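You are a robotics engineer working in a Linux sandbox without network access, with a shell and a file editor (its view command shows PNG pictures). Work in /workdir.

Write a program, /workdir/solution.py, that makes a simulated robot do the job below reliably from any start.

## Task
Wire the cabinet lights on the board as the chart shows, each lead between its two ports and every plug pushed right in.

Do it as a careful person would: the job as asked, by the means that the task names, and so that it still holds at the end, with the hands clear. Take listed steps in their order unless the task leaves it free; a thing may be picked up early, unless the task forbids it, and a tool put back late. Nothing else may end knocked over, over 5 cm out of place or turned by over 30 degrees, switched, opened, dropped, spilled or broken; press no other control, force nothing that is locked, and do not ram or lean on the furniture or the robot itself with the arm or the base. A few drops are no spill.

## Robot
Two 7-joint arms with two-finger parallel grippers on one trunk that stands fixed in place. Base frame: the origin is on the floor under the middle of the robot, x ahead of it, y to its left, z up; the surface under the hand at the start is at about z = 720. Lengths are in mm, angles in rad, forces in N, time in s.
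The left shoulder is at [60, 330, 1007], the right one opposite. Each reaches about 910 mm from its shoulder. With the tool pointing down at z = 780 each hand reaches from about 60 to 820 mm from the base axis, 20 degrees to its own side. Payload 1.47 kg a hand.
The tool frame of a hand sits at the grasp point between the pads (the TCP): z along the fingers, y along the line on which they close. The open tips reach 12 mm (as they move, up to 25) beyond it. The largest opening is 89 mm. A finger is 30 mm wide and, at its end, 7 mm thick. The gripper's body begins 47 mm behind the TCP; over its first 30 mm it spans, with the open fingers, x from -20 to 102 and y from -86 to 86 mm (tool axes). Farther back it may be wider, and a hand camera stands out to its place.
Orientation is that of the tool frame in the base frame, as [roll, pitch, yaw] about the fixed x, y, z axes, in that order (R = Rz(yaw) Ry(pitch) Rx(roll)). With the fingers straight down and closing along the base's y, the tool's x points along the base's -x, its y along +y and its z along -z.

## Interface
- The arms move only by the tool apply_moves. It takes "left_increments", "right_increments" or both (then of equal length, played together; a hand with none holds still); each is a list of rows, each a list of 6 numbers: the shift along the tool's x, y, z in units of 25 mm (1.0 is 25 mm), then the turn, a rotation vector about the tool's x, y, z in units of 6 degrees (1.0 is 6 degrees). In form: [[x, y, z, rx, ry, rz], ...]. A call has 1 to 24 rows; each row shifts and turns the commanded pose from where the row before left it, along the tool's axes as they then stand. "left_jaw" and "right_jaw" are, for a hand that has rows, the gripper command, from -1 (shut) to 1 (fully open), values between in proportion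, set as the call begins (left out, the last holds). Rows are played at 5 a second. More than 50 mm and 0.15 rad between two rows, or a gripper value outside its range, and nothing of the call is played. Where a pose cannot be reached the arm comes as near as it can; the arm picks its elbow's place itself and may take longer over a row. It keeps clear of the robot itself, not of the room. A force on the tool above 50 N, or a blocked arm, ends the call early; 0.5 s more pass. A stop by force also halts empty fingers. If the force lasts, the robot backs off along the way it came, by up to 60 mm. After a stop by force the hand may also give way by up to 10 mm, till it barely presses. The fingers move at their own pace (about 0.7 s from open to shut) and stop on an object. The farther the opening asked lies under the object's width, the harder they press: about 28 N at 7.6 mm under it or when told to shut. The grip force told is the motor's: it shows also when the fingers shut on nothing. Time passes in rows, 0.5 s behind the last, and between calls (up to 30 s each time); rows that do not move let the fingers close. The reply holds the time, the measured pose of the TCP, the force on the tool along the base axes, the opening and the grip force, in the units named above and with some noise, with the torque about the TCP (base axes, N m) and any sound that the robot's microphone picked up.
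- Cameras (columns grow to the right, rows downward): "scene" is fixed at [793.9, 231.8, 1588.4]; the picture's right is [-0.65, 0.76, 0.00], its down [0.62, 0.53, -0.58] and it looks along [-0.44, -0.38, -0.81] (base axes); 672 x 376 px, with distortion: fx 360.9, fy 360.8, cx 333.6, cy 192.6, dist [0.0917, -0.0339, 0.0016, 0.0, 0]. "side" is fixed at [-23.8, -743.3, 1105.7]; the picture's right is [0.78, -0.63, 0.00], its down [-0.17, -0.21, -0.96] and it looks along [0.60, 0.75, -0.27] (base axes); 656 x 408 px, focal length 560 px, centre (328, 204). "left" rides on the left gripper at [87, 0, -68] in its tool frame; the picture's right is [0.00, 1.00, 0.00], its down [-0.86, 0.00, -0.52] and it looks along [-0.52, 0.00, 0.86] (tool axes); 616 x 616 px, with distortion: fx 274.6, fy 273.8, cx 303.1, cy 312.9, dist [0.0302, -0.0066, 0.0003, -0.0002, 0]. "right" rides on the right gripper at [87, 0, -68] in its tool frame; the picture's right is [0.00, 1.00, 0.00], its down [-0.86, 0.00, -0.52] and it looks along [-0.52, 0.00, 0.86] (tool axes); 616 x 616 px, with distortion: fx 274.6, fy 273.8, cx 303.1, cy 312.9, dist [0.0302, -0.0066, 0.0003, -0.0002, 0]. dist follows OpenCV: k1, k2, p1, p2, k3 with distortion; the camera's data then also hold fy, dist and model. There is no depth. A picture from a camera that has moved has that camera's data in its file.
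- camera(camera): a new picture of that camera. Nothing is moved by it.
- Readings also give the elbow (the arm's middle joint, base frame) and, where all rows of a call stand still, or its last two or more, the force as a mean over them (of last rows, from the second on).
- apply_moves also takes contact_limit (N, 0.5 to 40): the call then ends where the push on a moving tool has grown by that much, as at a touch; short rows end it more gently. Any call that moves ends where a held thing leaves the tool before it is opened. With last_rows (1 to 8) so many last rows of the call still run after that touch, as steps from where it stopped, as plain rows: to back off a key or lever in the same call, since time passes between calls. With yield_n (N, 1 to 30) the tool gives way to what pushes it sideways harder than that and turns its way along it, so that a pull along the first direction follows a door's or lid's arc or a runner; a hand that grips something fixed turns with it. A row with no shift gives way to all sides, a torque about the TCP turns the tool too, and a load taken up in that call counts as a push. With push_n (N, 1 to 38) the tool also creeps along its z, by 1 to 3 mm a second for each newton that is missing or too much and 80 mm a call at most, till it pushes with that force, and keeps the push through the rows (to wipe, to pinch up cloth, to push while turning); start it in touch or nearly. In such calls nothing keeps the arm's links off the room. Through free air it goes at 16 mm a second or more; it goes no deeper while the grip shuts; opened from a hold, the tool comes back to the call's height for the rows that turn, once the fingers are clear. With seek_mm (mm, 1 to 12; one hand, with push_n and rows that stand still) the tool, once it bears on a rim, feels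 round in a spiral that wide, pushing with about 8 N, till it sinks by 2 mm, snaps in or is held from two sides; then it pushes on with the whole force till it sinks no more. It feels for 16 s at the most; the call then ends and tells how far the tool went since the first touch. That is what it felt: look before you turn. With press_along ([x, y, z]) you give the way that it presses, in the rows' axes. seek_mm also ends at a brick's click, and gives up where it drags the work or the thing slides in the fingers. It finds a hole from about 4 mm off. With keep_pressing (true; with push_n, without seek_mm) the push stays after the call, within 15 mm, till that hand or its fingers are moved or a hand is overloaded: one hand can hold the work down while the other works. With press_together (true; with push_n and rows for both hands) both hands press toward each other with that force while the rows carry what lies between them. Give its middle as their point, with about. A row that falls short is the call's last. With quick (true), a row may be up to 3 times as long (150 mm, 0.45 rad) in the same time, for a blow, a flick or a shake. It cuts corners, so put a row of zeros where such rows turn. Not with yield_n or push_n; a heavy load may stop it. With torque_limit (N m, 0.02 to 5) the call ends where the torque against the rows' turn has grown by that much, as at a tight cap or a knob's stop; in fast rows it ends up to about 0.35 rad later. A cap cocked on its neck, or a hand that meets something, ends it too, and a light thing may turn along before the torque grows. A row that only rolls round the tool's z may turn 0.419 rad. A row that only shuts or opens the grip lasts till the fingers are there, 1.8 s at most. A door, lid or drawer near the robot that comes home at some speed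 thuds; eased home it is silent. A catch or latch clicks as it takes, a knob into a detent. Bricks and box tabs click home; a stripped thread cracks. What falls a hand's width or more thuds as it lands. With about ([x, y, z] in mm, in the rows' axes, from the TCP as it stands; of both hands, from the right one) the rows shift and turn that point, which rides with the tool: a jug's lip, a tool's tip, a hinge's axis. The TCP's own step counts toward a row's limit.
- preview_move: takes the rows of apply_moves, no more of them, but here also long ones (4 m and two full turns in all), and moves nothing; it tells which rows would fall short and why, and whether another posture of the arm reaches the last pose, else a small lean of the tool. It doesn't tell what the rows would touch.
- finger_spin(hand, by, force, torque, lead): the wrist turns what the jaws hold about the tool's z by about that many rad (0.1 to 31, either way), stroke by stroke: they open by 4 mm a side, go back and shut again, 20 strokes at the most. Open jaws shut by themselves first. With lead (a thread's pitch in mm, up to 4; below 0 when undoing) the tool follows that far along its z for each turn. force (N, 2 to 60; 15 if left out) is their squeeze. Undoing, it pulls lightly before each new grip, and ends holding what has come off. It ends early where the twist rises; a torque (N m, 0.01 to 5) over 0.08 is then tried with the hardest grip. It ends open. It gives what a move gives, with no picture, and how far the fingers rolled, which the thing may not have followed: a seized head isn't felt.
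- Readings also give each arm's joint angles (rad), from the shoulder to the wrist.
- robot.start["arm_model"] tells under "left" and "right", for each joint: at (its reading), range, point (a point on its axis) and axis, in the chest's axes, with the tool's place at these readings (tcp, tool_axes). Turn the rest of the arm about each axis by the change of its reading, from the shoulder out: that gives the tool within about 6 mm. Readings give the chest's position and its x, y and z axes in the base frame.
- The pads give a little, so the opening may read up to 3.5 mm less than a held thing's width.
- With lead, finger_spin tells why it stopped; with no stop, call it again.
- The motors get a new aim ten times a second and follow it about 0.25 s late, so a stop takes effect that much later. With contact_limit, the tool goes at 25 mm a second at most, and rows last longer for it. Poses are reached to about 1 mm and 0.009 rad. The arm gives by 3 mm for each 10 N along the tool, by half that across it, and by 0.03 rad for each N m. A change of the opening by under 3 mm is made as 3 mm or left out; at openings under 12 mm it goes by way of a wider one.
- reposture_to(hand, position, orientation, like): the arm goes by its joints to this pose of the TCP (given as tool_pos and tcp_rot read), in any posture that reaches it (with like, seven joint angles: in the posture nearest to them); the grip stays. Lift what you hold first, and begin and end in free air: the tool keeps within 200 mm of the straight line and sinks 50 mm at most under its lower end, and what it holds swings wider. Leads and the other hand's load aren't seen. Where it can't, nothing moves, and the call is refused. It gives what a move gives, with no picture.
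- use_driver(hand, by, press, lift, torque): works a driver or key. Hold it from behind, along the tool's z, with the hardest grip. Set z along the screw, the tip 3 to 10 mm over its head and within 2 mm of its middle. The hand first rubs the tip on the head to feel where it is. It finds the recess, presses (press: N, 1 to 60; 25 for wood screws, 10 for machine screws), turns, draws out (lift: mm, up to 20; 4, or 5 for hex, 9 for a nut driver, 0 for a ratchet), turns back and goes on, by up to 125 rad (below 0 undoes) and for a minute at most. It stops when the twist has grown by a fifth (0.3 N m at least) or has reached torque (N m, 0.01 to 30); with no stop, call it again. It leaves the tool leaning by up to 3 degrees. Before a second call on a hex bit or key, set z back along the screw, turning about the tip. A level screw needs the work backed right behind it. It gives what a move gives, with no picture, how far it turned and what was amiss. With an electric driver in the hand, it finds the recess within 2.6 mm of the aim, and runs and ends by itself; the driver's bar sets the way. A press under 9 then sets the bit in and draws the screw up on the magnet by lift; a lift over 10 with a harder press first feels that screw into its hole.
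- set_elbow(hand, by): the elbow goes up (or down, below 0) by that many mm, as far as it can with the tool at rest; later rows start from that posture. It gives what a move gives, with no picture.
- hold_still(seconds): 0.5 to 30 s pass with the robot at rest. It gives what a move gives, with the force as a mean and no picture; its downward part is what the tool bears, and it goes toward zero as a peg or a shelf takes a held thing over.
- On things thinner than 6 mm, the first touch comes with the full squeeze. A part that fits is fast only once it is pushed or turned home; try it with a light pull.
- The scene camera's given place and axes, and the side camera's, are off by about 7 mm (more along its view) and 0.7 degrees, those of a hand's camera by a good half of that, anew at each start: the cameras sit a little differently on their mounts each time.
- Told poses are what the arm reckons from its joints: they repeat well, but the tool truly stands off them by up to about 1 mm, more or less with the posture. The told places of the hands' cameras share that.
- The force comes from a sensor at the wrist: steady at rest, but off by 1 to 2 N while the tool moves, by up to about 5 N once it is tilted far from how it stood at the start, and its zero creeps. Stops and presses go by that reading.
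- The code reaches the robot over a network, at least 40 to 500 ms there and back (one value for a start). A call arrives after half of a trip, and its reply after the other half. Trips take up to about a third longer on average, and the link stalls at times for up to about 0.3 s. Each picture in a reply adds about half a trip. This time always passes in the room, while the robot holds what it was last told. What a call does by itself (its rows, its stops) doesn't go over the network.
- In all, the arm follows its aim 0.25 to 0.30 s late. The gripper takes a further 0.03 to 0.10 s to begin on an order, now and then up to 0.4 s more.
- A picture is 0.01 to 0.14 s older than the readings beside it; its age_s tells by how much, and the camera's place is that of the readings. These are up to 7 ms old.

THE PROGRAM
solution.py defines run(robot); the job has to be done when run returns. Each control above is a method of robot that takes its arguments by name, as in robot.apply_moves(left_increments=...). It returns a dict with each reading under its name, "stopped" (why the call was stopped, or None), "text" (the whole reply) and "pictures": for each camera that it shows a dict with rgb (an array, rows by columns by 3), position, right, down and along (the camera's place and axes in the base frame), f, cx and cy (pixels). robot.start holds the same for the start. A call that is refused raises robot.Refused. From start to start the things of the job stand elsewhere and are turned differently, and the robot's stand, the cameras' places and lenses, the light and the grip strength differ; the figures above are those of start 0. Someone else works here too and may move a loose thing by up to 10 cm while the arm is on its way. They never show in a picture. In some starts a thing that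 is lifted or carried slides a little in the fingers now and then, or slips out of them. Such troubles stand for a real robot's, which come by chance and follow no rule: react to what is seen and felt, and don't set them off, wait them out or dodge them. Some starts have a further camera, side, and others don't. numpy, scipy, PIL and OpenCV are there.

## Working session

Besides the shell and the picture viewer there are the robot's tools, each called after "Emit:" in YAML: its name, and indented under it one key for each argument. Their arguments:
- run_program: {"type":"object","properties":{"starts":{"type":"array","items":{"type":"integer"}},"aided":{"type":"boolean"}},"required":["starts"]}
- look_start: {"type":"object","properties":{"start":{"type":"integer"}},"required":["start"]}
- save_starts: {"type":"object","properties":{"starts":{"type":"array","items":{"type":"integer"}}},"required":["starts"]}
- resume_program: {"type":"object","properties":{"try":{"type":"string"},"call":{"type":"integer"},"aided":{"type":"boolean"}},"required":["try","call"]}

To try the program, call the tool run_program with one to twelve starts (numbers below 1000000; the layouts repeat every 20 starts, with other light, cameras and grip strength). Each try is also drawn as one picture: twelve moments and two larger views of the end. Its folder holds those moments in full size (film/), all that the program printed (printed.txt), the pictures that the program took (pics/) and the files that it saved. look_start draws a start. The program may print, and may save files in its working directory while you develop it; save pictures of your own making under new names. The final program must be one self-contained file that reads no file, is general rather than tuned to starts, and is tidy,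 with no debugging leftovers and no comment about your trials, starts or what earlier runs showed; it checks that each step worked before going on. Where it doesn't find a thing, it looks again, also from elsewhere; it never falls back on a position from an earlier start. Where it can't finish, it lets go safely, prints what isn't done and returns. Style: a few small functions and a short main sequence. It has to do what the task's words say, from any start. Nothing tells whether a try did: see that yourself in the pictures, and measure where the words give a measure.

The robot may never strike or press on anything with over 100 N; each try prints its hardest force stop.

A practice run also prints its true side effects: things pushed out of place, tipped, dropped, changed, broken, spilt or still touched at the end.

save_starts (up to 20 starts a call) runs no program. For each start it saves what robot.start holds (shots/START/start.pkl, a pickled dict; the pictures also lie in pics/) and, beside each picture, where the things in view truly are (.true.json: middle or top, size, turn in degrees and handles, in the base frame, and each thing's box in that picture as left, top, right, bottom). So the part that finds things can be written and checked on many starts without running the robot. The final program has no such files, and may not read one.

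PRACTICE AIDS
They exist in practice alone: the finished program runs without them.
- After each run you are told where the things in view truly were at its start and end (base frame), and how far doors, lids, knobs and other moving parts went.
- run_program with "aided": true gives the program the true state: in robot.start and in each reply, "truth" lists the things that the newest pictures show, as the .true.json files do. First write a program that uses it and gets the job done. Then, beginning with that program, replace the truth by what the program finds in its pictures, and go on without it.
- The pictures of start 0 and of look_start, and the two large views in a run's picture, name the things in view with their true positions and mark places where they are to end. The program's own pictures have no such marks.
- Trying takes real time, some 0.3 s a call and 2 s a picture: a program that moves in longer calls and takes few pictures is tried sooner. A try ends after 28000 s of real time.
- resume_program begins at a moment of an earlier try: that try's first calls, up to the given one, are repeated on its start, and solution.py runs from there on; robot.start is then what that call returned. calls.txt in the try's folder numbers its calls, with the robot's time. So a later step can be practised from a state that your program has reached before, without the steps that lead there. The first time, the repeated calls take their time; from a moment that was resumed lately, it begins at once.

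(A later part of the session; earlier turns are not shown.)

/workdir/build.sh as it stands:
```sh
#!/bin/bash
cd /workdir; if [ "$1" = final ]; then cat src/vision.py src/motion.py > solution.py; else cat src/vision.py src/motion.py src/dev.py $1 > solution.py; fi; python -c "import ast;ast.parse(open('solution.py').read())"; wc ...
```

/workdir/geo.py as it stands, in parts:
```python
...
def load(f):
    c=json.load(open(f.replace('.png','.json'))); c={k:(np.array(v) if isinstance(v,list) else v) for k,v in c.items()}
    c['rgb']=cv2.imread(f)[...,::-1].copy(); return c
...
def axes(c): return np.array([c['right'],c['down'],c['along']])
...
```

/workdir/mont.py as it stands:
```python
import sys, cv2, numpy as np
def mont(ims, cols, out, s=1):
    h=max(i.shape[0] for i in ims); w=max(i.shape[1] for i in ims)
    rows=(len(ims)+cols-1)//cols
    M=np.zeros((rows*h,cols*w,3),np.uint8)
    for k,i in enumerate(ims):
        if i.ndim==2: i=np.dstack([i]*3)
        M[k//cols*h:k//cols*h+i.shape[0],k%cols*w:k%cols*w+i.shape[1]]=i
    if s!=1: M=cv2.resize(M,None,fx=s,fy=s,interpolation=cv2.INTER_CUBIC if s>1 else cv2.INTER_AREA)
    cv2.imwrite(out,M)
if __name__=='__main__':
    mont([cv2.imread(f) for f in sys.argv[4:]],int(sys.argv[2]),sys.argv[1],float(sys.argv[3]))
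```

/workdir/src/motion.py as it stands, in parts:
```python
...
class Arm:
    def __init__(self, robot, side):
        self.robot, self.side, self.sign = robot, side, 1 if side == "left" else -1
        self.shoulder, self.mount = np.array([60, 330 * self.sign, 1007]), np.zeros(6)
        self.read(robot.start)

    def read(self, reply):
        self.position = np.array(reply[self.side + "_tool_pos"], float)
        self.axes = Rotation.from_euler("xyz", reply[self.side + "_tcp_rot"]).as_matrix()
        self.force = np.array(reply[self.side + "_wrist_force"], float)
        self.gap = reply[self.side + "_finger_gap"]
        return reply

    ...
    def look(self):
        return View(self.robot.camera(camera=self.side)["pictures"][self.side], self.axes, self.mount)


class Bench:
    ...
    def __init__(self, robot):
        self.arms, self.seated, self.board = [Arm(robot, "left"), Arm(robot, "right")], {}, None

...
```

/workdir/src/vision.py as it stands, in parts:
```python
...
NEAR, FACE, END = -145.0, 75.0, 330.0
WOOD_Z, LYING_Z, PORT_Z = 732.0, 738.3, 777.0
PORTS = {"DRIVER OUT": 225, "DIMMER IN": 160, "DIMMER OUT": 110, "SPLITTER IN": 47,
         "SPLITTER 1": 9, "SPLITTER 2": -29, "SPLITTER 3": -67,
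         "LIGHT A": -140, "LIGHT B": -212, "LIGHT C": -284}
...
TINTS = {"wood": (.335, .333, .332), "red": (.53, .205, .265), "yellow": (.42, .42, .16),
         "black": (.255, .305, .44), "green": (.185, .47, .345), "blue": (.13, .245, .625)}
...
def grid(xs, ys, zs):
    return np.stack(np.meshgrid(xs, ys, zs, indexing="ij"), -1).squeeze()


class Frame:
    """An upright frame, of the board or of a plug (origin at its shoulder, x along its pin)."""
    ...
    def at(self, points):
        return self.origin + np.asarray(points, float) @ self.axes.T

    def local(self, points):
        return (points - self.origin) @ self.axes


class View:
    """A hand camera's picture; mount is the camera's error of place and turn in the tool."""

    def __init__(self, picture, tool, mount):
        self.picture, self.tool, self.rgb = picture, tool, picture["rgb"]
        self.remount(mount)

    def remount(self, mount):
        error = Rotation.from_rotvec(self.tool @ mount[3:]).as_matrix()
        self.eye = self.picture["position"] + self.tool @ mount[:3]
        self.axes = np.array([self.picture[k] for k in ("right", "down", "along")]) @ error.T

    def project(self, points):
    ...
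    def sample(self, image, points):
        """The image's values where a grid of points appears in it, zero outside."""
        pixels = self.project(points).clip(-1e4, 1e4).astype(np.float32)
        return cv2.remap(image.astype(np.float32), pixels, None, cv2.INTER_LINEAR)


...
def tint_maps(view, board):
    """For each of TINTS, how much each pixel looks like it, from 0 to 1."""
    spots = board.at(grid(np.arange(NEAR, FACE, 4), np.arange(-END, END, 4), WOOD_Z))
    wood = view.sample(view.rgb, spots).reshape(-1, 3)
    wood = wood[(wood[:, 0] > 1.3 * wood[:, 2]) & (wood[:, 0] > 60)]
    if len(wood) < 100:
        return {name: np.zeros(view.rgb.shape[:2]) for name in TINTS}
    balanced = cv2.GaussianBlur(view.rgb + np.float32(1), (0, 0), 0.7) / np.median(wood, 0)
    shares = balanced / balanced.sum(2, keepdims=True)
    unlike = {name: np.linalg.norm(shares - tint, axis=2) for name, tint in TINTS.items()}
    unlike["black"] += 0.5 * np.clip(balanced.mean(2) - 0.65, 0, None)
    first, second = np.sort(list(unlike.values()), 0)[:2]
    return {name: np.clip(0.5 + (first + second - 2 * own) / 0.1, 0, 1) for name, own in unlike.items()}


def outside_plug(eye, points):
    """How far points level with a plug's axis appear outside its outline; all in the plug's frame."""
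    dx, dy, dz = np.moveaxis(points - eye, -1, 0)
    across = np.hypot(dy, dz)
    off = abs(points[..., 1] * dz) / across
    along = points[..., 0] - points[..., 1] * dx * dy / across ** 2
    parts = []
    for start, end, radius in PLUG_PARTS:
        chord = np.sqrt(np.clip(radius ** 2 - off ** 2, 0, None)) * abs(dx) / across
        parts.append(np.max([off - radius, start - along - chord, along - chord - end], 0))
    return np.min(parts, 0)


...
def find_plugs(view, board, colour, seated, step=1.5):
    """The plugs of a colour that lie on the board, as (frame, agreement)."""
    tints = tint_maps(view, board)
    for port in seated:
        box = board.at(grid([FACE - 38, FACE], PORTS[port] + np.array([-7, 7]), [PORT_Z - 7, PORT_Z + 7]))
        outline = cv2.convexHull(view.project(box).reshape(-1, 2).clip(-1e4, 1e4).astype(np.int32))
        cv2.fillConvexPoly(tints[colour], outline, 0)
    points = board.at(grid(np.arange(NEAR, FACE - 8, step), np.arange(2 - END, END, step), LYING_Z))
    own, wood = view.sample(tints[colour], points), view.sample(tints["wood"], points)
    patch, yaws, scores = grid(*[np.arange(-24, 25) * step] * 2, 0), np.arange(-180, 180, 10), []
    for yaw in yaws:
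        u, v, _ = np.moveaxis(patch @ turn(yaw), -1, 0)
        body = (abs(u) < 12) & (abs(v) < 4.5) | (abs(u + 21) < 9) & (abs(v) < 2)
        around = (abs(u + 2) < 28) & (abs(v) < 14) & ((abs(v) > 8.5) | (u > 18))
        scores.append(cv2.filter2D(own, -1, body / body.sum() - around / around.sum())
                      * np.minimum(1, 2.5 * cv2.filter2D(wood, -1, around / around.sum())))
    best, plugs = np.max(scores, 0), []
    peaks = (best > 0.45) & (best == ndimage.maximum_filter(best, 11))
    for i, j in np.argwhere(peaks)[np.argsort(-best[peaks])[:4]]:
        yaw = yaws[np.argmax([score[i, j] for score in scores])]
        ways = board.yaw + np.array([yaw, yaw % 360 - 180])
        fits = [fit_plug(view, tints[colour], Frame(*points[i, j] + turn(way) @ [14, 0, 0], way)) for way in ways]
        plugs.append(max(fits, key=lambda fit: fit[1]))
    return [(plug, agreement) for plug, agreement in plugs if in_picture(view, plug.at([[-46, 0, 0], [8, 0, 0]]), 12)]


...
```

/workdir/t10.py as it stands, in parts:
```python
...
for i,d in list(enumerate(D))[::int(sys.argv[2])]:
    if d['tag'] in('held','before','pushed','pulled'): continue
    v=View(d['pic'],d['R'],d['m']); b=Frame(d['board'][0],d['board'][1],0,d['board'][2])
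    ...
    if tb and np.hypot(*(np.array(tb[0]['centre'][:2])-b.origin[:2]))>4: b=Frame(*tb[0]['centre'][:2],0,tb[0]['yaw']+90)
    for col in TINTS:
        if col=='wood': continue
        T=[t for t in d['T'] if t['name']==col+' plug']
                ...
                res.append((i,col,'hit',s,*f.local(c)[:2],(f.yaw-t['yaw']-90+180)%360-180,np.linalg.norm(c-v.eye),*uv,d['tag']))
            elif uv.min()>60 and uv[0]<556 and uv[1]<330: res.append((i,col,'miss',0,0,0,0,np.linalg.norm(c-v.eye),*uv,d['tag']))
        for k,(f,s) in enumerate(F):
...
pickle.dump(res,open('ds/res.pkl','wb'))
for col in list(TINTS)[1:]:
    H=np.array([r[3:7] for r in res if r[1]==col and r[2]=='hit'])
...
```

View /workdir/runs/008_start0/film.png

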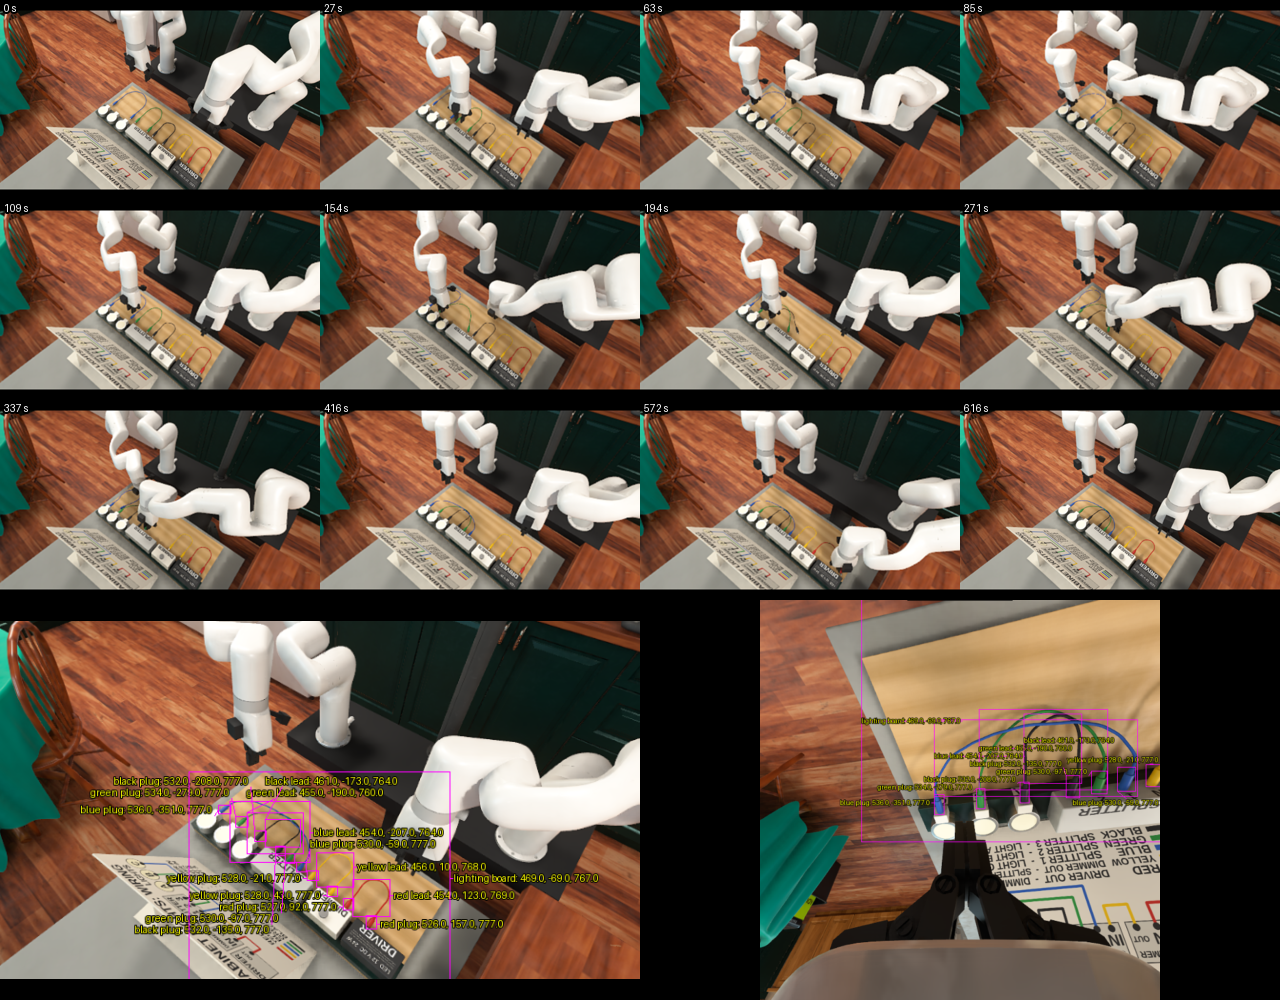

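```bash
cd /workdir && grep -n -E "^(>> carry|<<|!!)" runs/008_start0/log.txt | grep -v track_board | cut -c1-120 | head -70; sed -n '/>> carry blue LIGHT C/,/>> carry blue$/p' runs/008_start0/log.txt | cut -c1-170 | head -60
```

```text
34:>> carry blue LIGHT C
40:<< choose_plug [  42.3 -305.7  738.3] -0
43:<< plan_grip right pitch 7 roll 0
53:<< pick_up [  41.8 -304.9  738.3] 0
92:<< push_home True
100:>> carry blue
109:<< choose_plug [  42.3 -154.4  738.3] 0
112:<< plan_grip right pitch 7 roll 0
122:<< pick_up [  41.8 -154.5  738.3] -0
128:>> carry green LIGHT B
135:<< choose_plug [  42.1 -115.1  738.3] 0
138:<< plan_grip right pitch 7 roll 0
148:<< pick_up [  41.8 -115.   738.3] 0
183:<< push_home True
190:>> carry black LIGHT A
199:<< choose_plug [ 45.3  13.6 738.3] -1
202:<< plan_grip right pitch 7 roll 0
212:<< pick_up [ 43.3  14.9 738.3] 0
248:<< push_home True
255:>> carry black SPLITTER 3
264:<< choose_plug [ -3.4  -4.5 738.3] -120
267:<< plan_grip right pitch 7 roll 0
273:!! pick_up Trouble('the black plug is no longer where it was')
274:!! carry Trouble('the black plug is no longer where it was')
275:>> carry black SPLITTER 3
282:<< choose_plug [ -3.5  -4.3 738.3] -120
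285:<< plan_grip right pitch 7 roll 0
291:!! pick_up Trouble('the black plug is no longer where it was')
292:!! carry Trouble('the black plug is no longer where it was')
293:>> carry black SPLITTER 3
300:<< choose_plug [ 11.5  22.  738.3] 57
303:<< plan_grip left pitch 7 roll 0
313:<< pick_up [ 10.9  22.7 738.3] 57
348:<< push_home True
353:>> carry green SPLITTER 2
362:<< choose_plug [ 41.1 -22.6 738.3] 33
365:<< plan_grip left pitch 7 roll 0
375:<< pick_up [ 41.4 -21.9 738.3] 33
408:<< push_home True
413:>> carry blue SPLITTER 1
422:<< choose_plug [  33.4 -251.5  738.3] -16
425:<< plan_grip right pitch 7 roll 0
435:<< pick_up [  33.2 -251.   738.3] -16
465:<< push_home True
471:>> carry yellow SPLITTER IN
480:<< choose_plug [ 42.4 124.9 738.3] 0
483:<< plan_grip right pitch 7 roll 0
493:<< pick_up [ 42.6 124.7 738.3] 0
524:<< push_home True
531:>> carry yellow DIMMER OUT
540:<< choose_plug [ 41.1 196.4 738.3] 41
543:<< plan_grip left pitch 7 roll 0
553:<< pick_up [ 42.  196.9 738.3] 42
581:<< push_home True
587:>> carry red DIMMER IN
596:<< choose_plug [ 42.2 234.7 738.3] 1
599:<< plan_grip left pitch 7 roll 0
609:<< pick_up [ 42.5 235.  738.3] 0
643:<< push_home True
649:>> carry red DRIVER OUT
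658:<< choose_plug [ 40.4 306.  738.3] 41
661:<< plan_grip left pitch 7 roll 0
671:<< pick_up [ 41.3 306.9 738.3] 42
704:<< push_home True
>> carry blue LIGHT C
>> overview
#33 45s rep l [-39.7 230.3 949.8] F [-0.1 -0.1 -0.1] g 23.9 [-1.2  1.   2.   2.4 -1.   1.4 -1.7]
#34 shot 14 l board [469.5 -68.1  -0.1] 1.04 [([470.0, -69.0], 1.0)] red(28,305,738;-0,90) red(28,235,738;-0,90) yel(28,195,738;-0,90) yel(28,125,738;-0,90) blu(29,-155,7
#35 shot 15 r board [469.5 -68.1  -0.1] 1.04 [([470.0, -69.0], 1.0)] red(28,305,738;-0,90) red(28,235,738;-0,90) yel(28,195,738;-0,90) yel(28,125,738;-0,90) blu(29,-155,7
>> choose_plug blue
<< choose_plug [  42.3 -305.7  738.3] -0
>> plan_grip
#36 preview r ['every row is in reach']
<< plan_grip right pitch 7 roll 0
>> pick_up blue
#37 48s app r [  21.2 -304.7  823.6] F [-0.8 -0.1  0.4] g 23.9 [-1.6  1.3  1.6  2.3 -1.4  1.3 -2.4]
#38 shot 16 r board [469.5 -68.1  -0.1] 1.04 [([470.0, -69.0], 1.0)] red(28,305,738;-0,90) red(28,235,738;-0,90) yel(28,195,738;-0,90) yel(28,125,738;-0,90) blu(29,-155,7
>> track_board
<< track_board 1 [469.3 -68.3  -0.1] 1.04
#39 51s app r [  20.3 -304.6  773.5] F [-0.5 -0.4  0.6] g 23.9 [-1.5  1.3  1.5  2.4 -1.5  1.3 -2.3]
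#40 52s app r [  20.  -305.6  759.4] F [-0.3 -0.1  0.1] g 23.9 [-1.5  1.3  1.5  2.4 -1.6  1.2 -2.3]
#41 54s app r [  20.5 -306.1  759.7] F [-0.6 -0.5  0.7] g 12.4 [-1.5  1.3  1.5  2.4 -1.6  1.2 -2.3]
#42 55s app r [  19.9 -304.6  826.6] F [-0.6 -0.4  0.1] g 12.4 [-1.6  1.3  1.6  2.3 -1.4  1.3 -2.4]
<< pick_up [  41.8 -304.9  738.3] 0
>> plug_in LIGHT C
#43 56s app r [  21.9 -283.8  826.2] F [-0.7 -0.7  0.2] g 12.4 [-1.5  1.3  1.6  2.3 -1.4  1.3 -2.3]
#44 58s app r [  33.8 -284.9  797.5] F [-0.8 -0.2  0. ] g 12.4 [-1.5  1.3  1.6  2.3 -1.4  1.3 -2.3]
>> hold_board LIGHT C
#45 61s app l [-125.5 -124.   845.2] F [-0.3  0.1 -0.1] g 0.0 [ 0.2  1.   1.2  1.6 -1.   1.3 -1.5]
#46 63s app l [-125.8 -124.4  764.2] F [0.2 0.4 0.2] g 0.0 [ 0.3  1.1  1.1  1.6 -1.1  1.1 -1.4]
#47 64s app l [-128.6 -124.1  759.2] F [ 0.3 -0.2  0.1] g 0.0 [ 0.3  1.1  1.1  1.6 -1.1  1.1 -1.4]
#48 65s app l [-131.9 -124.7  756.4] F [ 0.4 -0.2  2.9] g 0.0 [ 0.3  1.1  1.1  1.6 -1.1  1.1 -1.4]
#49 66s app l [-132.  -124.7  756.5] F [ 4.1  4.1 11.8] g 0.0 [ 0.3  1.1  1.1  1.6 -1.1  1.1 -1.4]
#50 67s app l [-132.1 -124.7  756.5] F [ 4.7  7.9 20.2] g 0.0 [ 0.3  1.1  1.1  1.6 -1.1  1.1 -1.4]
#51 68s app l [-132.1 -124.6  756.5] F [ 7.2  5.1 23.1] g 0.0 [ 0.3  1.1  1.1  1.6 -1.1  1.1 -1.4]
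#52 69s app l [-132.2 -124.5  756.5] F [ 7.5  5.  25.7] g 0.0 [ 0.3  1.1  1.1  1.6 -1.1  1.1 -1.4]
#53 70s app l [-132.2 -124.5  756.5] F [ 8.9  6.  28.7] g 0.0 [ 0.3  1.1  1.1  1.6 -1.1  1.1 -1.4]
#54 71s app l [-132.2 -124.4  756.6] F [ 9.4  2.7 27.3] g 0.0 [ 0.3  1.1  1.1  1.6 -1.1  1.1 -1.4]
#55 72s app l [-132.3 -124.3  756.6] F [10.1  1.3 28.7] g 0.0 [ 0.3  1.1  1.1  1.7 -1.1  1.1 -1.4]
#56 shot 17 r board [469.3 -68.3  -0.1] 1.04 [([470.0, -69.0], 1.0)] red(28,305,738;-0,90) red(28,235,738;-0,90) yel(28,195,738;-0,90) yel(28,125,738;-0,90) blu(28,-154,7
>> track_board
<< track_board 2 [469.1 -68.2  -0.1] 0.99
#57 73s app r [  42.3 -283.2  799.3] F [-0.1 -0.5  0.2] g 12.4 [-1.4  1.3  1.6  2.3 -1.5  1.3 -2.3]
>> push_home
#58 74s app r [  43.7 -283.6  799.2] F [-0.5 -0.4  0.1] g 12.4 [-1.4  1.3  1.6  2.3 -1.5  1.3 -2.3]
#59 75s app r [  45.7 -284.   799.1] F [-1.1 -2.5  0. ] g 12.4 [-1.4  1.3  1.6  2.3 -1.5  1.3 -2.3]
#60 76s app r [  46.8 -284.3  799. ] F [-4.1 -2.1  0.8] g 12.4 [-1.4  1.3  1.6  2.3 -1.5  1.3 -2.3]
#61 77s app r [  47.5 -284.3  799.5] F [-6.8 -2.1  1.9] g 12.4 [-1.4  1.3  1.6  2.3 -1.4  1.3 -2.3]
#62 78s app r [  48.2 -284.4  799.5] F [-9.1 -2.1  1.2] g 12.4 [-1.4  1.3  1.6  2.3 -1.4  1.3 -2.3]
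#63 79s app r [  49.3 -284.3  799.5] F [-10.9  -2.6   0. ] g 12.4 [-1.4  1.3  1.6  2.2 -1.4  1.3 -2.3]
#64 80s app r [  50.2 -284.2  799.6] F [-15.5  -3.3   1.3] g 12.4 [-1.4  1.3  1.5  2.2 -1.4  1.3 -2.3]
#65 81s app r [  50.5 -284.3  799.7] F [-16.6  -2.2   0. ] g 12.4 [-1.4  1.3  1.5  2.2 -1.4  1.3 -2.3]
#66 82s app r [  51.1 -284.6  799.8] F [-20.5  -2.8   1.3] g 12.4 [-1.4  1.3  1.5  2.2 -1.4  1.3 -2.3]
#67 82s app r [  51.6 -284.6  799.7] F [-22.7  -2.5   0.3] g 12.4 [-1.4  1.3  1.5  2.2 -1.4  1.3 -2.3]
#68 84s app r [  54.7 -284.8  799.1] F [-19.8  -0.6  -2.9] g 12.4 [-1.4  1.3  1.5  2.2 -1.4  1.3 -2.4]
#69 84s app r [  56.6 -284.5  799. ] F [-21.   -0.6  -1.1] g 12.4 [-1.4  1.3  1.5  2.2 -1.4  1.3 -2.4] heard: snap
#70 86s app r [  56.5 -284.5  798.8] F [-7.5  1.9 -4.9] g 12.4 [-1.4  1.3  1.5  2.2 -1.4  1.3 -2.3]
#71 86s app r [  56.3 -284.5  798.6] F [-3.8  1.1 -4.4] g 12.4 [-1.4  1.3  1.5  2.2 -1.4  1.3 -2.3]
#72 87s app r [  56.2 -284.5  798.5] F [-3.3  1.1 -2.3] g 12.4 [-1.4  1.3  1.5  2.2 -1.4  1.3 -2.3]
#73 88s app r [  56.3 -284.4  798.5] F [-0.6  2.6 -1.7] g 12.4 [-1.4  1.3  1.5  2.2 -1.4  1.3 -2.3]
#74 89s app r [  56.2 -284.4  798.4] F [ 1.   2.  -1.7] g 12.4 [-1.4  1.3  1.5  2.2 -1.4  1.3 -2.3]
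#75 90s app r [  56.2 -284.3  798.4] F [-1.6  0.1  1.8] g 12.4 [-1.4  1.3  1.5  2.2 -1.4  1.3 -2.3]
<< push_home True
#76 92s app r [  56.  -284.3  797.5] F [-0.8 -0.2  0. ] g 23.9 [-1.4  1.3  1.5  2.2 -1.5  1.3 -2.3]
```

```bash
cd /workdir && ls -l --time-style=full-iso runs/008_start0/pics | sed -n '2p;$p' | cut -c30-; ls -l --time-style=full-iso runs/008_start0/*.* | cut -c30-; sed -n '255,302p' runs/008_start0/log.txt | grep -E "shot|rep" | cut -c1-60; cat > t11.py <<'E'
import pickle,sys,time
from mont import mont
exec(open('src/vision.py').read())
D=pickle.load(open(sys.argv[1]+'/data.pkl','rb')); ims=[]; col=sys.argv[3]
for i in eval(sys.argv[2]):
    d=D[i]; v=View(d['pic'],d['R'],d['m']); b=Frame(d['board'][0],d['board'][1],0,d['board'][2])
    P=b.at(grid(np.arange(-150,110,.7),-np.arange(*eval(sys.argv[4]),.7),LYING_Z))
    tm=tint_maps(v,b)[col]
    im=v.sample(v.rgb,P).astype(np.uint8)[...,::-1].copy()
    ims+=[im,(v.sample(tm,P)*255).astype(np.uint8)]
    print(i,[(b.local(f.origin).round().tolist()[:2],round(f.yaw-b.yaw),round(s,2)) for f,s in find_plugs(v,b,col,d['seated'])])
mont(ims,4,'v/a.png')
E
python t11.py runs/008_start0 "[29,30,31,35,36,37]" black "(-120,130)"
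```

```text
70 1970-01-01 00:00:00.000000000 +0000 000_left.json
89 1970-01-01 00:00:00.000000000 +0000 570_right.png
2025 1970-01-01 00:00:00.000000000 +0000 runs/008_start0/calls.txt
8943 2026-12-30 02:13:27.269446087 +0000 runs/008_start0/data.pkl
7834 1970-01-01 00:00:00.000000000 +0000 runs/008_start0/film.png
8277 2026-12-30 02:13:26.905446103 +0000 runs/008_start0/log.txt
 122 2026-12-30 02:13:27.229446089 +0000 runs/008_start0/printed.txt
8519 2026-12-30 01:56:15.179077834 +0000 runs/008_start0/solution.py
#196 234s rep l [-39.7 229.6 950.5] F [-0.2  0.1  0.3] g 0.0
#198 237s rep r [ -39.8 -230.2  949.9] F [-0.5 -0.8  0.3] g 
#199 shot 29 l board [468.8 -68.3  -0.1] 1.06 [([470.0, -69.
#200 shot 30 r board [468.8 -68.3  -0.1] 1.06 [([470.0, -69.
#203 shot 31 r board [468.8 -68.3  -0.1] 1.06 [([470.0, -69.
#205 248s rep r [ -40.2 -230.2  950.1] F [-0.7 -0.7 -0.1] g 
#206 shot 32 l board [468.8 -68.3  -0.1] 1.06 [([470.0, -69.
#207 shot 33 r board [468.8 -68.3  -0.1] 1.06 [([470.0, -69.
#210 shot 34 r board [468.8 -68.3  -0.1] 1.06 [([470.0, -69.
#212 259s rep r [ -40.1 -230.3  950.2] F [-0.1 -0.6 -0.2] g 
#213 shot 35 l board [468.8 -68.3  -0.1] 1.06 [([470.0, -69.
#214 shot 36 r board [468.8 -68.3  -0.1] 1.06 [([470.0, -69.
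29 [([-4.0, -4.0], -120, np.float64(0.81))]
30 [([11.0, 22.0], 57, np.float64(0.92)), ([11.0, 22.0], 57, np.float64(0.89))]
31 [([12.0, 23.0], 57, np.float64(0.89)), ([-134.0, -156.0], 53, np.float64(0.47)), ([-100.0, -208.0], -184, np.float64(0.14)), ([-1.0, -121.0], -96, np.float64(0.71))]
35 [([14.0, 23.0], 55, np.float64(0.8))]
36 [([11.0, 22.0], 57, np.float64(0.92))]
37 [([12.0, 23.0], 57, np.float64(0.95)), ([20.0, 340.0], 17, np.float64(0.97)), ([29.0, 211.0], 135, np.float64(0.6)), ([55.0, 166.0], 65, np.float64(0.7))]
```

View /workdir/v/a.png

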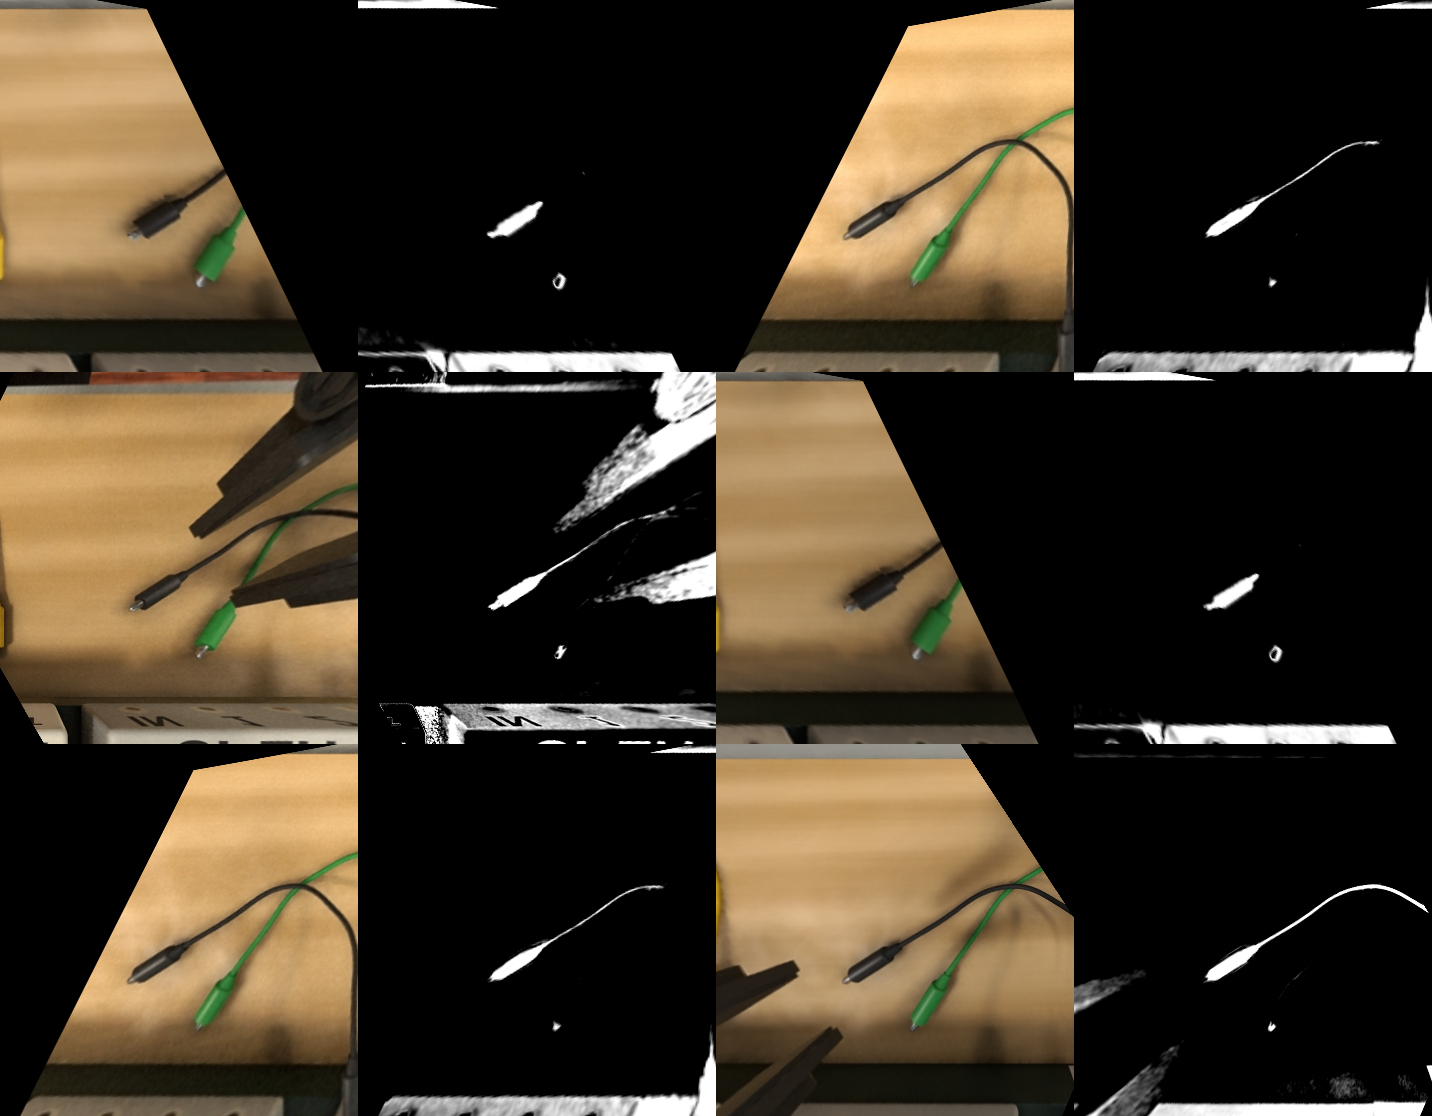

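```bash
cd /workdir && python - <<'E'
s=open('src/vision.py').read()
old=s[s.index('    unlike["black"] +='):s.index('def outside_plug')]
new='''    first, second = np.sort(list(unlike.values()), 0)[:2]
    tints = {name: np.clip(0.5 + (first + second - 2 * own) / 0.1, 0, 1) for name, own in unlike.items()}
    light = balanced.mean(2)
    around = cv2.morphologyEx(light, cv2.MORPH_CLOSE, np.ones((41, 41))).clip(0.4, 1.2)
    dark = np.clip((0.77 - light / around) / 0.25 + np.minimum(shares[..., 2] - 0.345, 0.02) / 0.06, 0, 1)
    plain = np.minimum(tints["wood"] + tints["black"], 1)
    return {**tints, "black": plain * dark, "wood": tints["wood"] * (1 - dark)}


'''
s=s.replace(old,new)
old=s[s.index('    return [(plug, agreement) for plug, agreement in plugs if in_picture'):]
new='''    return [(plug, agreement) for plug, agreement in plugs if well_seen(view, plug)]


def well_seen(view, plug):
    pixels, eye = view.project(plug.at([[-46, 0, 0], [8, 0, 0]])), plug.local(view.eye)
    return pixels.min() > 12 and pixels.max() < len(view.rgb) - 12 and eye[2] > 0.5 * np.linalg.norm(eye)
'''
s=s.replace(old,new)
open('src/vision.py','w').write(s)
s=open('t10.py').read()
s=s.replace("for col in TINTS:\n        if col=='wood': continue","for col in (sys.argv[3:] or TINTS):\n        if col=='wood': continue").replace("for col in list(TINTS)[1:]:","for col in sys.argv[3:] or list(TINTS)[1:]:")
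s=s.replace("'pushed','pulled')","'pushed','pulled','calibrate','hold_board','plug_in')")
s=s.replace("elif uv.min()>60","elif well_seen(v,Frame(*c,0)) and uv.min()>60")
open('t10.py','w').write(s)
E
python t11.py runs/008_start0 "[29,30,31,35,36,37]" black "(-120,130)"; python t10.py ds/a.pkl 2 black | head -20;  python t10.py runs/008_start0/data.pkl 1 | head -20
```

```text
29 [([11.0, 25.0], 56, np.float64(0.94)), ([30.0, 294.0], -10, np.float64(0.65))]
30 [([10.0, 21.0], 58, np.float64(0.94)), ([9.0, 20.0], 57, np.float64(0.88)), ([37.0, -129.0], 0, np.float64(0.34)), ([54.0, -127.0], 2, np.float64(0.49))]
31 [([12.0, 23.0], 58, np.float64(0.96)), ([-42.0, -22.0], 54, np.float64(0.84)), ([-154.0, 58.0], -99, np.float64(0.84))]
35 [([11.0, 25.0], 57, np.float64(0.95)), ([31.0, 294.0], -10, np.float64(0.64))]
36 [([11.0, 21.0], 57, np.float64(0.95)), ([10.0, 20.0], 57, np.float64(0.89)), ([36.0, -128.0], 0, np.float64(0.38)), ([-17.0, -128.0], -180, np.float64(0.31))]
37 [([11.0, 22.0], 57, np.float64(0.94)), ([9.0, 70.0], -118, np.float64(0.78)), ([86.0, 68.0], 43, np.float64(0.8))]
0.5030303796132406
black 88 score% [84.9 89.6 94.8] u [-15.5 -14.9 -13.3 -11.   -9.8] v [-4.  -0.3  3. ] yaw [-6.3 -2.6  0.5  2.5  3.7]
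20 black miss 0 0 0 0 344.66 519.5 188.07 survey
26 black miss 0 0 0 0 169.72 146.46 252.48 survey
70 black miss 0 0 0 0 159.01 118.27 246.15 survey
86 black miss 0 0 0 0 339.6 524.24 187.96 survey
106 black false 0.64 2.52 -162.98 -185.34 0 384.14 185.46 survey
106 black false 0.63 3.1 -163.27 -184.39 0 383.4 186.54 survey
120 black false 0.65 38.57 257.78 -166.83 0 264.62 348.36 high
124 black miss 0 0 0 0 282.34 541.21 269.13 survey
132 black false 0.63 0.71 -35.26 177.36 0 577.72 222.57 find blue
132 black false 0.63 0.98 -35.56 -181.96 0 577.22 222.92 find blue
154 black false 0.76 -4.58 23.9 68.82 0 242.7 275.86 find black
160 black false 0.69 40.27 -242.78 -15.37 0 71.85 336.6 find green
166 black false 0.81 59.98 -197.46 193.85 0 352.93 344.5 find blue
172 black false 0.62 64.78 -115.66 -6.04 0 63.49 363.36 find yellow
178 black false 0.87 87.12 -14.0 -14.58 0 102.87 368.39 find yellow
178 black false 0.7 57.18 -35.09 -157.9 0 65.01 350.29 find yellow
184 black false 0.8 89.0 96.86 24.49 0 170.91 366.84 find red
184 black false 0.76 48.64 10.19 -156.91 0 67.21 344.25 find red
0.45151354626911444
red 31 score% [88.1 89.2 97.7] u [-13.7 -13.4 -12.7 -12.  -11.9] v [-0.8  0.1  3.6] yaw [-5.  -1.7  0.2  0.8  0.9]
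yellow 26 score% [91.7 92.4 97.3] u [-13.8 -13.8 -13.1 -12.6 -12.5] v [-0.8 -0.1  2.9] yaw [-4.6 -1.5  0.5  1.   1.1]
black 24 score% [86.6 86.8 93.1] u [-16.  -15.8 -13.6 -11.6 -11.2] v [-3.2 -1.   4.2] yaw [-3.  -0.6  0.5  3.7  3.9]
green 23 score% [89.8 90.9 97.4] u [-14.2 -14.  -13.5 -13.1 -12.9] v [-1.1 -0.2  0.4] yaw [-0.7 -0.5  0.3  0.6  0.9]
blue 15 score% [96.2 96.2 97. ] u [-14.  -14.  -13.6 -12.7 -12.7] v [-0.8  0.   0.4] yaw [-0.8 -0.5  0.   0.3  0.4]
16 black false 0.61 38.77 -168.64 -4.95 0 515.13 307.7 pick_up
16 black false 0.63 1.98 -166.5 -180.0 0 549.76 256.99 pick_up
20 black false 0.72 1.38 -35.73 -181.76 0 512.84 257.28 pick_up
29 black false 0.65 30.03 293.62 -8.97 0 345.67 282.75 overview
31 black false 0.84 -41.58 -21.77 54.72 0 277.03 347.06 pick_up
31 black false 0.84 -154.02 58.48 -98.29 0 79.93 335.38 pick_up
34 black false 0.83 -64.25 -51.36 -123.71 0 275.37 378.0 pick_up
34 black false 0.89 -155.36 58.55 -96.96 0 82.83 335.68 pick_up
35 black false 0.64 30.87 293.71 -8.61 0 345.43 283.33 overview
37 black false 0.78 8.83 70.48 -117.32 0 339.0 361.3 pick_up
37 black false 0.8 85.75 68.1 44.22 0 259.96 392.36 pick_up
39 black false 0.72 57.39 1.34 -153.94 0 83.08 266.24 overview
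39 black false 0.64 30.28 293.71 -8.38 0 344.99 284.01 overview
39 black false 0.67 71.61 114.22 94.94 0 190.88 290.76 overview
```

View /workdir/v/a.png

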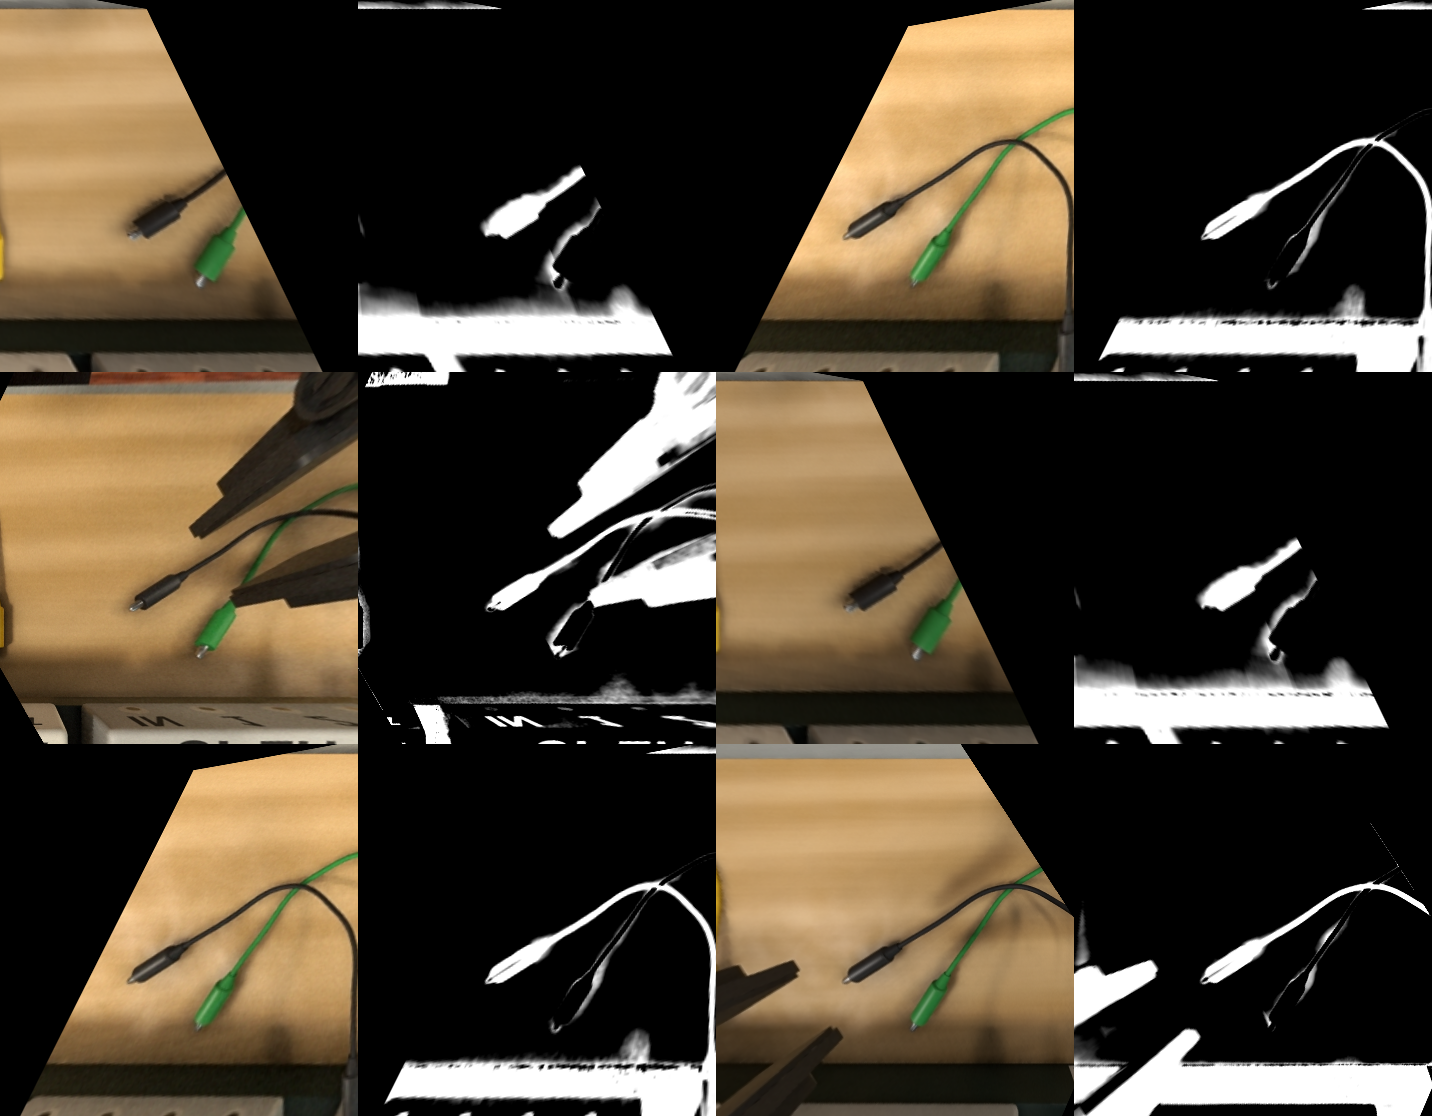

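```bash
cd /workdir && python - <<'E'
s=open('src/vision.py').read()
s=s.replace('''    unlike = {name: np.linalg.norm(shares - tint, axis=2) for name, tint in TINTS.items()}
''','''    unlike = {name: np.linalg.norm(shares - tint, axis=2) for name, tint in TINTS.items()}
''')
s=s.replace('''"black": plain * dark,''','''"black": dark * (0.7 * plain + 0.3 * tints["black"]),''')
old=s[s.index('    for port in seated:\n        box'):s.index('    points = board.at(grid(np.arange(NEAR, FACE - 8')]
new='''    boxes = [board.at(grid([FACE - 38, FACE], PORTS[port] + np.array([-7, 7]), [PORT_Z - 7, PORT_Z + 7])) for port in seated]
    for corners in [view.fingers, *boxes]:
        outline = cv2.convexHull(view.project(corners).reshape(-1, 2).clip(-1e4, 1e4).astype(np.int32))
        cv2.fillConvexPoly(tints[colour], outline, 0)
'''
s=s.replace(old,new)
s=s.replace('''    def __init__(self, picture, tool, mount):
        self.picture, self.tool, self.rgb = picture, tool, picture["rgb"]
        self.remount(mount)
''','''    def __init__(self, picture, arm):
        self.picture, self.tool, self.rgb = picture, arm.axes, picture["rgb"]
        corners = [[x, side * (arm.gap / 2 + y), z] for x in (-16, 16) for side in (-1, 1) for y, z in ((9, 25), (22, -5), (50, -47))]
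        self.fingers = arm.position + corners @ arm.axes.T
        self.remount(arm.mount)
''')
s=s.replace("for plug, agreement in plugs if well_seen(view, plug)]","for plug, agreement in plugs if well_seen(view, board, plug)]")
old=s[s.index('def well_seen'):]
new='''def well_seen(view, board, plug):
    pixels, eye = view.project(plug.at([[-46, 0, 0], [8, 0, 0]])), plug.local(view.eye)
    x, y, _ = board.local(plug.at([-14, 0, 0]))
    in_picture = pixels.min() > 12 and pixels.max() < len(view.rgb) - 12
    return in_picture and eye[2] > 0.5 * np.linalg.norm(eye) and NEAR < x < FACE - 8 and abs(y) < END
'''
s=s.replace(old,new)
open('src/vision.py','w').write(s)
for f in ('t10.py','t11.py','t12.py'):
    s=open(f).read()
    s=s.replace("View(d['pic'],d['R'],d['m'])","View(d['pic'],__import__('types').SimpleNamespace(axes=d['R'],position=d['p'],gap=d['gap'],mount=d['m']))").replace("well_seen(v,Frame(*c,0))","well_seen(v,b,Frame(*c,0))")
    open(f,'w').write(s)
s=open('src/motion.py').read()
s=s.replace('["pictures"][self.side], self.axes, self.mount)','["pictures"][self.side], self)')
open('src/motion.py','w').write(s)
E
python t10.py ds/a.pkl 2 black | head -20;  python t10.py runs/008_start0/data.pkl 1 black | head -20
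```

```text
0.5229735374450684
black 97 score% [88.2 88.8 93.9] u [-15.8 -15.1 -13.7 -11.7 -10.5] v [-3.4 -0.2  2.5] yaw [-3.4 -2.4  0.2  1.9  2.8]
26 black miss 0 0 0 0 169.72 146.46 252.48 survey
70 black miss 0 0 0 0 159.01 118.27 246.15 survey
184 black false 0.73 52.88 85.43 -156.68 0 145.24 342.76 find red
0.4787406863235846
black 24 score% [87.7 88.1 92.1] u [-15.5 -15.3 -13.8 -12.  -11.7] v [-2.8 -0.8  3.5] yaw [-2.7 -0.5  0.4  2.6  2.8]
20 black false 0.62 36.94 -39.01 -6.63 0 481.57 306.05 pick_up
40 black false 0.67 10.41 -48.36 -171.29 0 495.11 223.43 overview
48 black false 0.75 50.37 38.51 -197.55 0 573.2 245.52 overview
51 black false 0.86 47.85 6.87 171.39 0 86.78 257.95 overview
52 black false 0.7 50.59 37.1 -197.02 0 573.99 244.41 overview
59 black false 0.86 48.66 3.82 -183.52 0 82.46 260.18 overview
60 black false 0.63 48.31 35.61 -192.8 0 572.63 244.23 overview
63 black false 0.86 48.54 4.57 -183.42 0 84.85 258.97 overview
```

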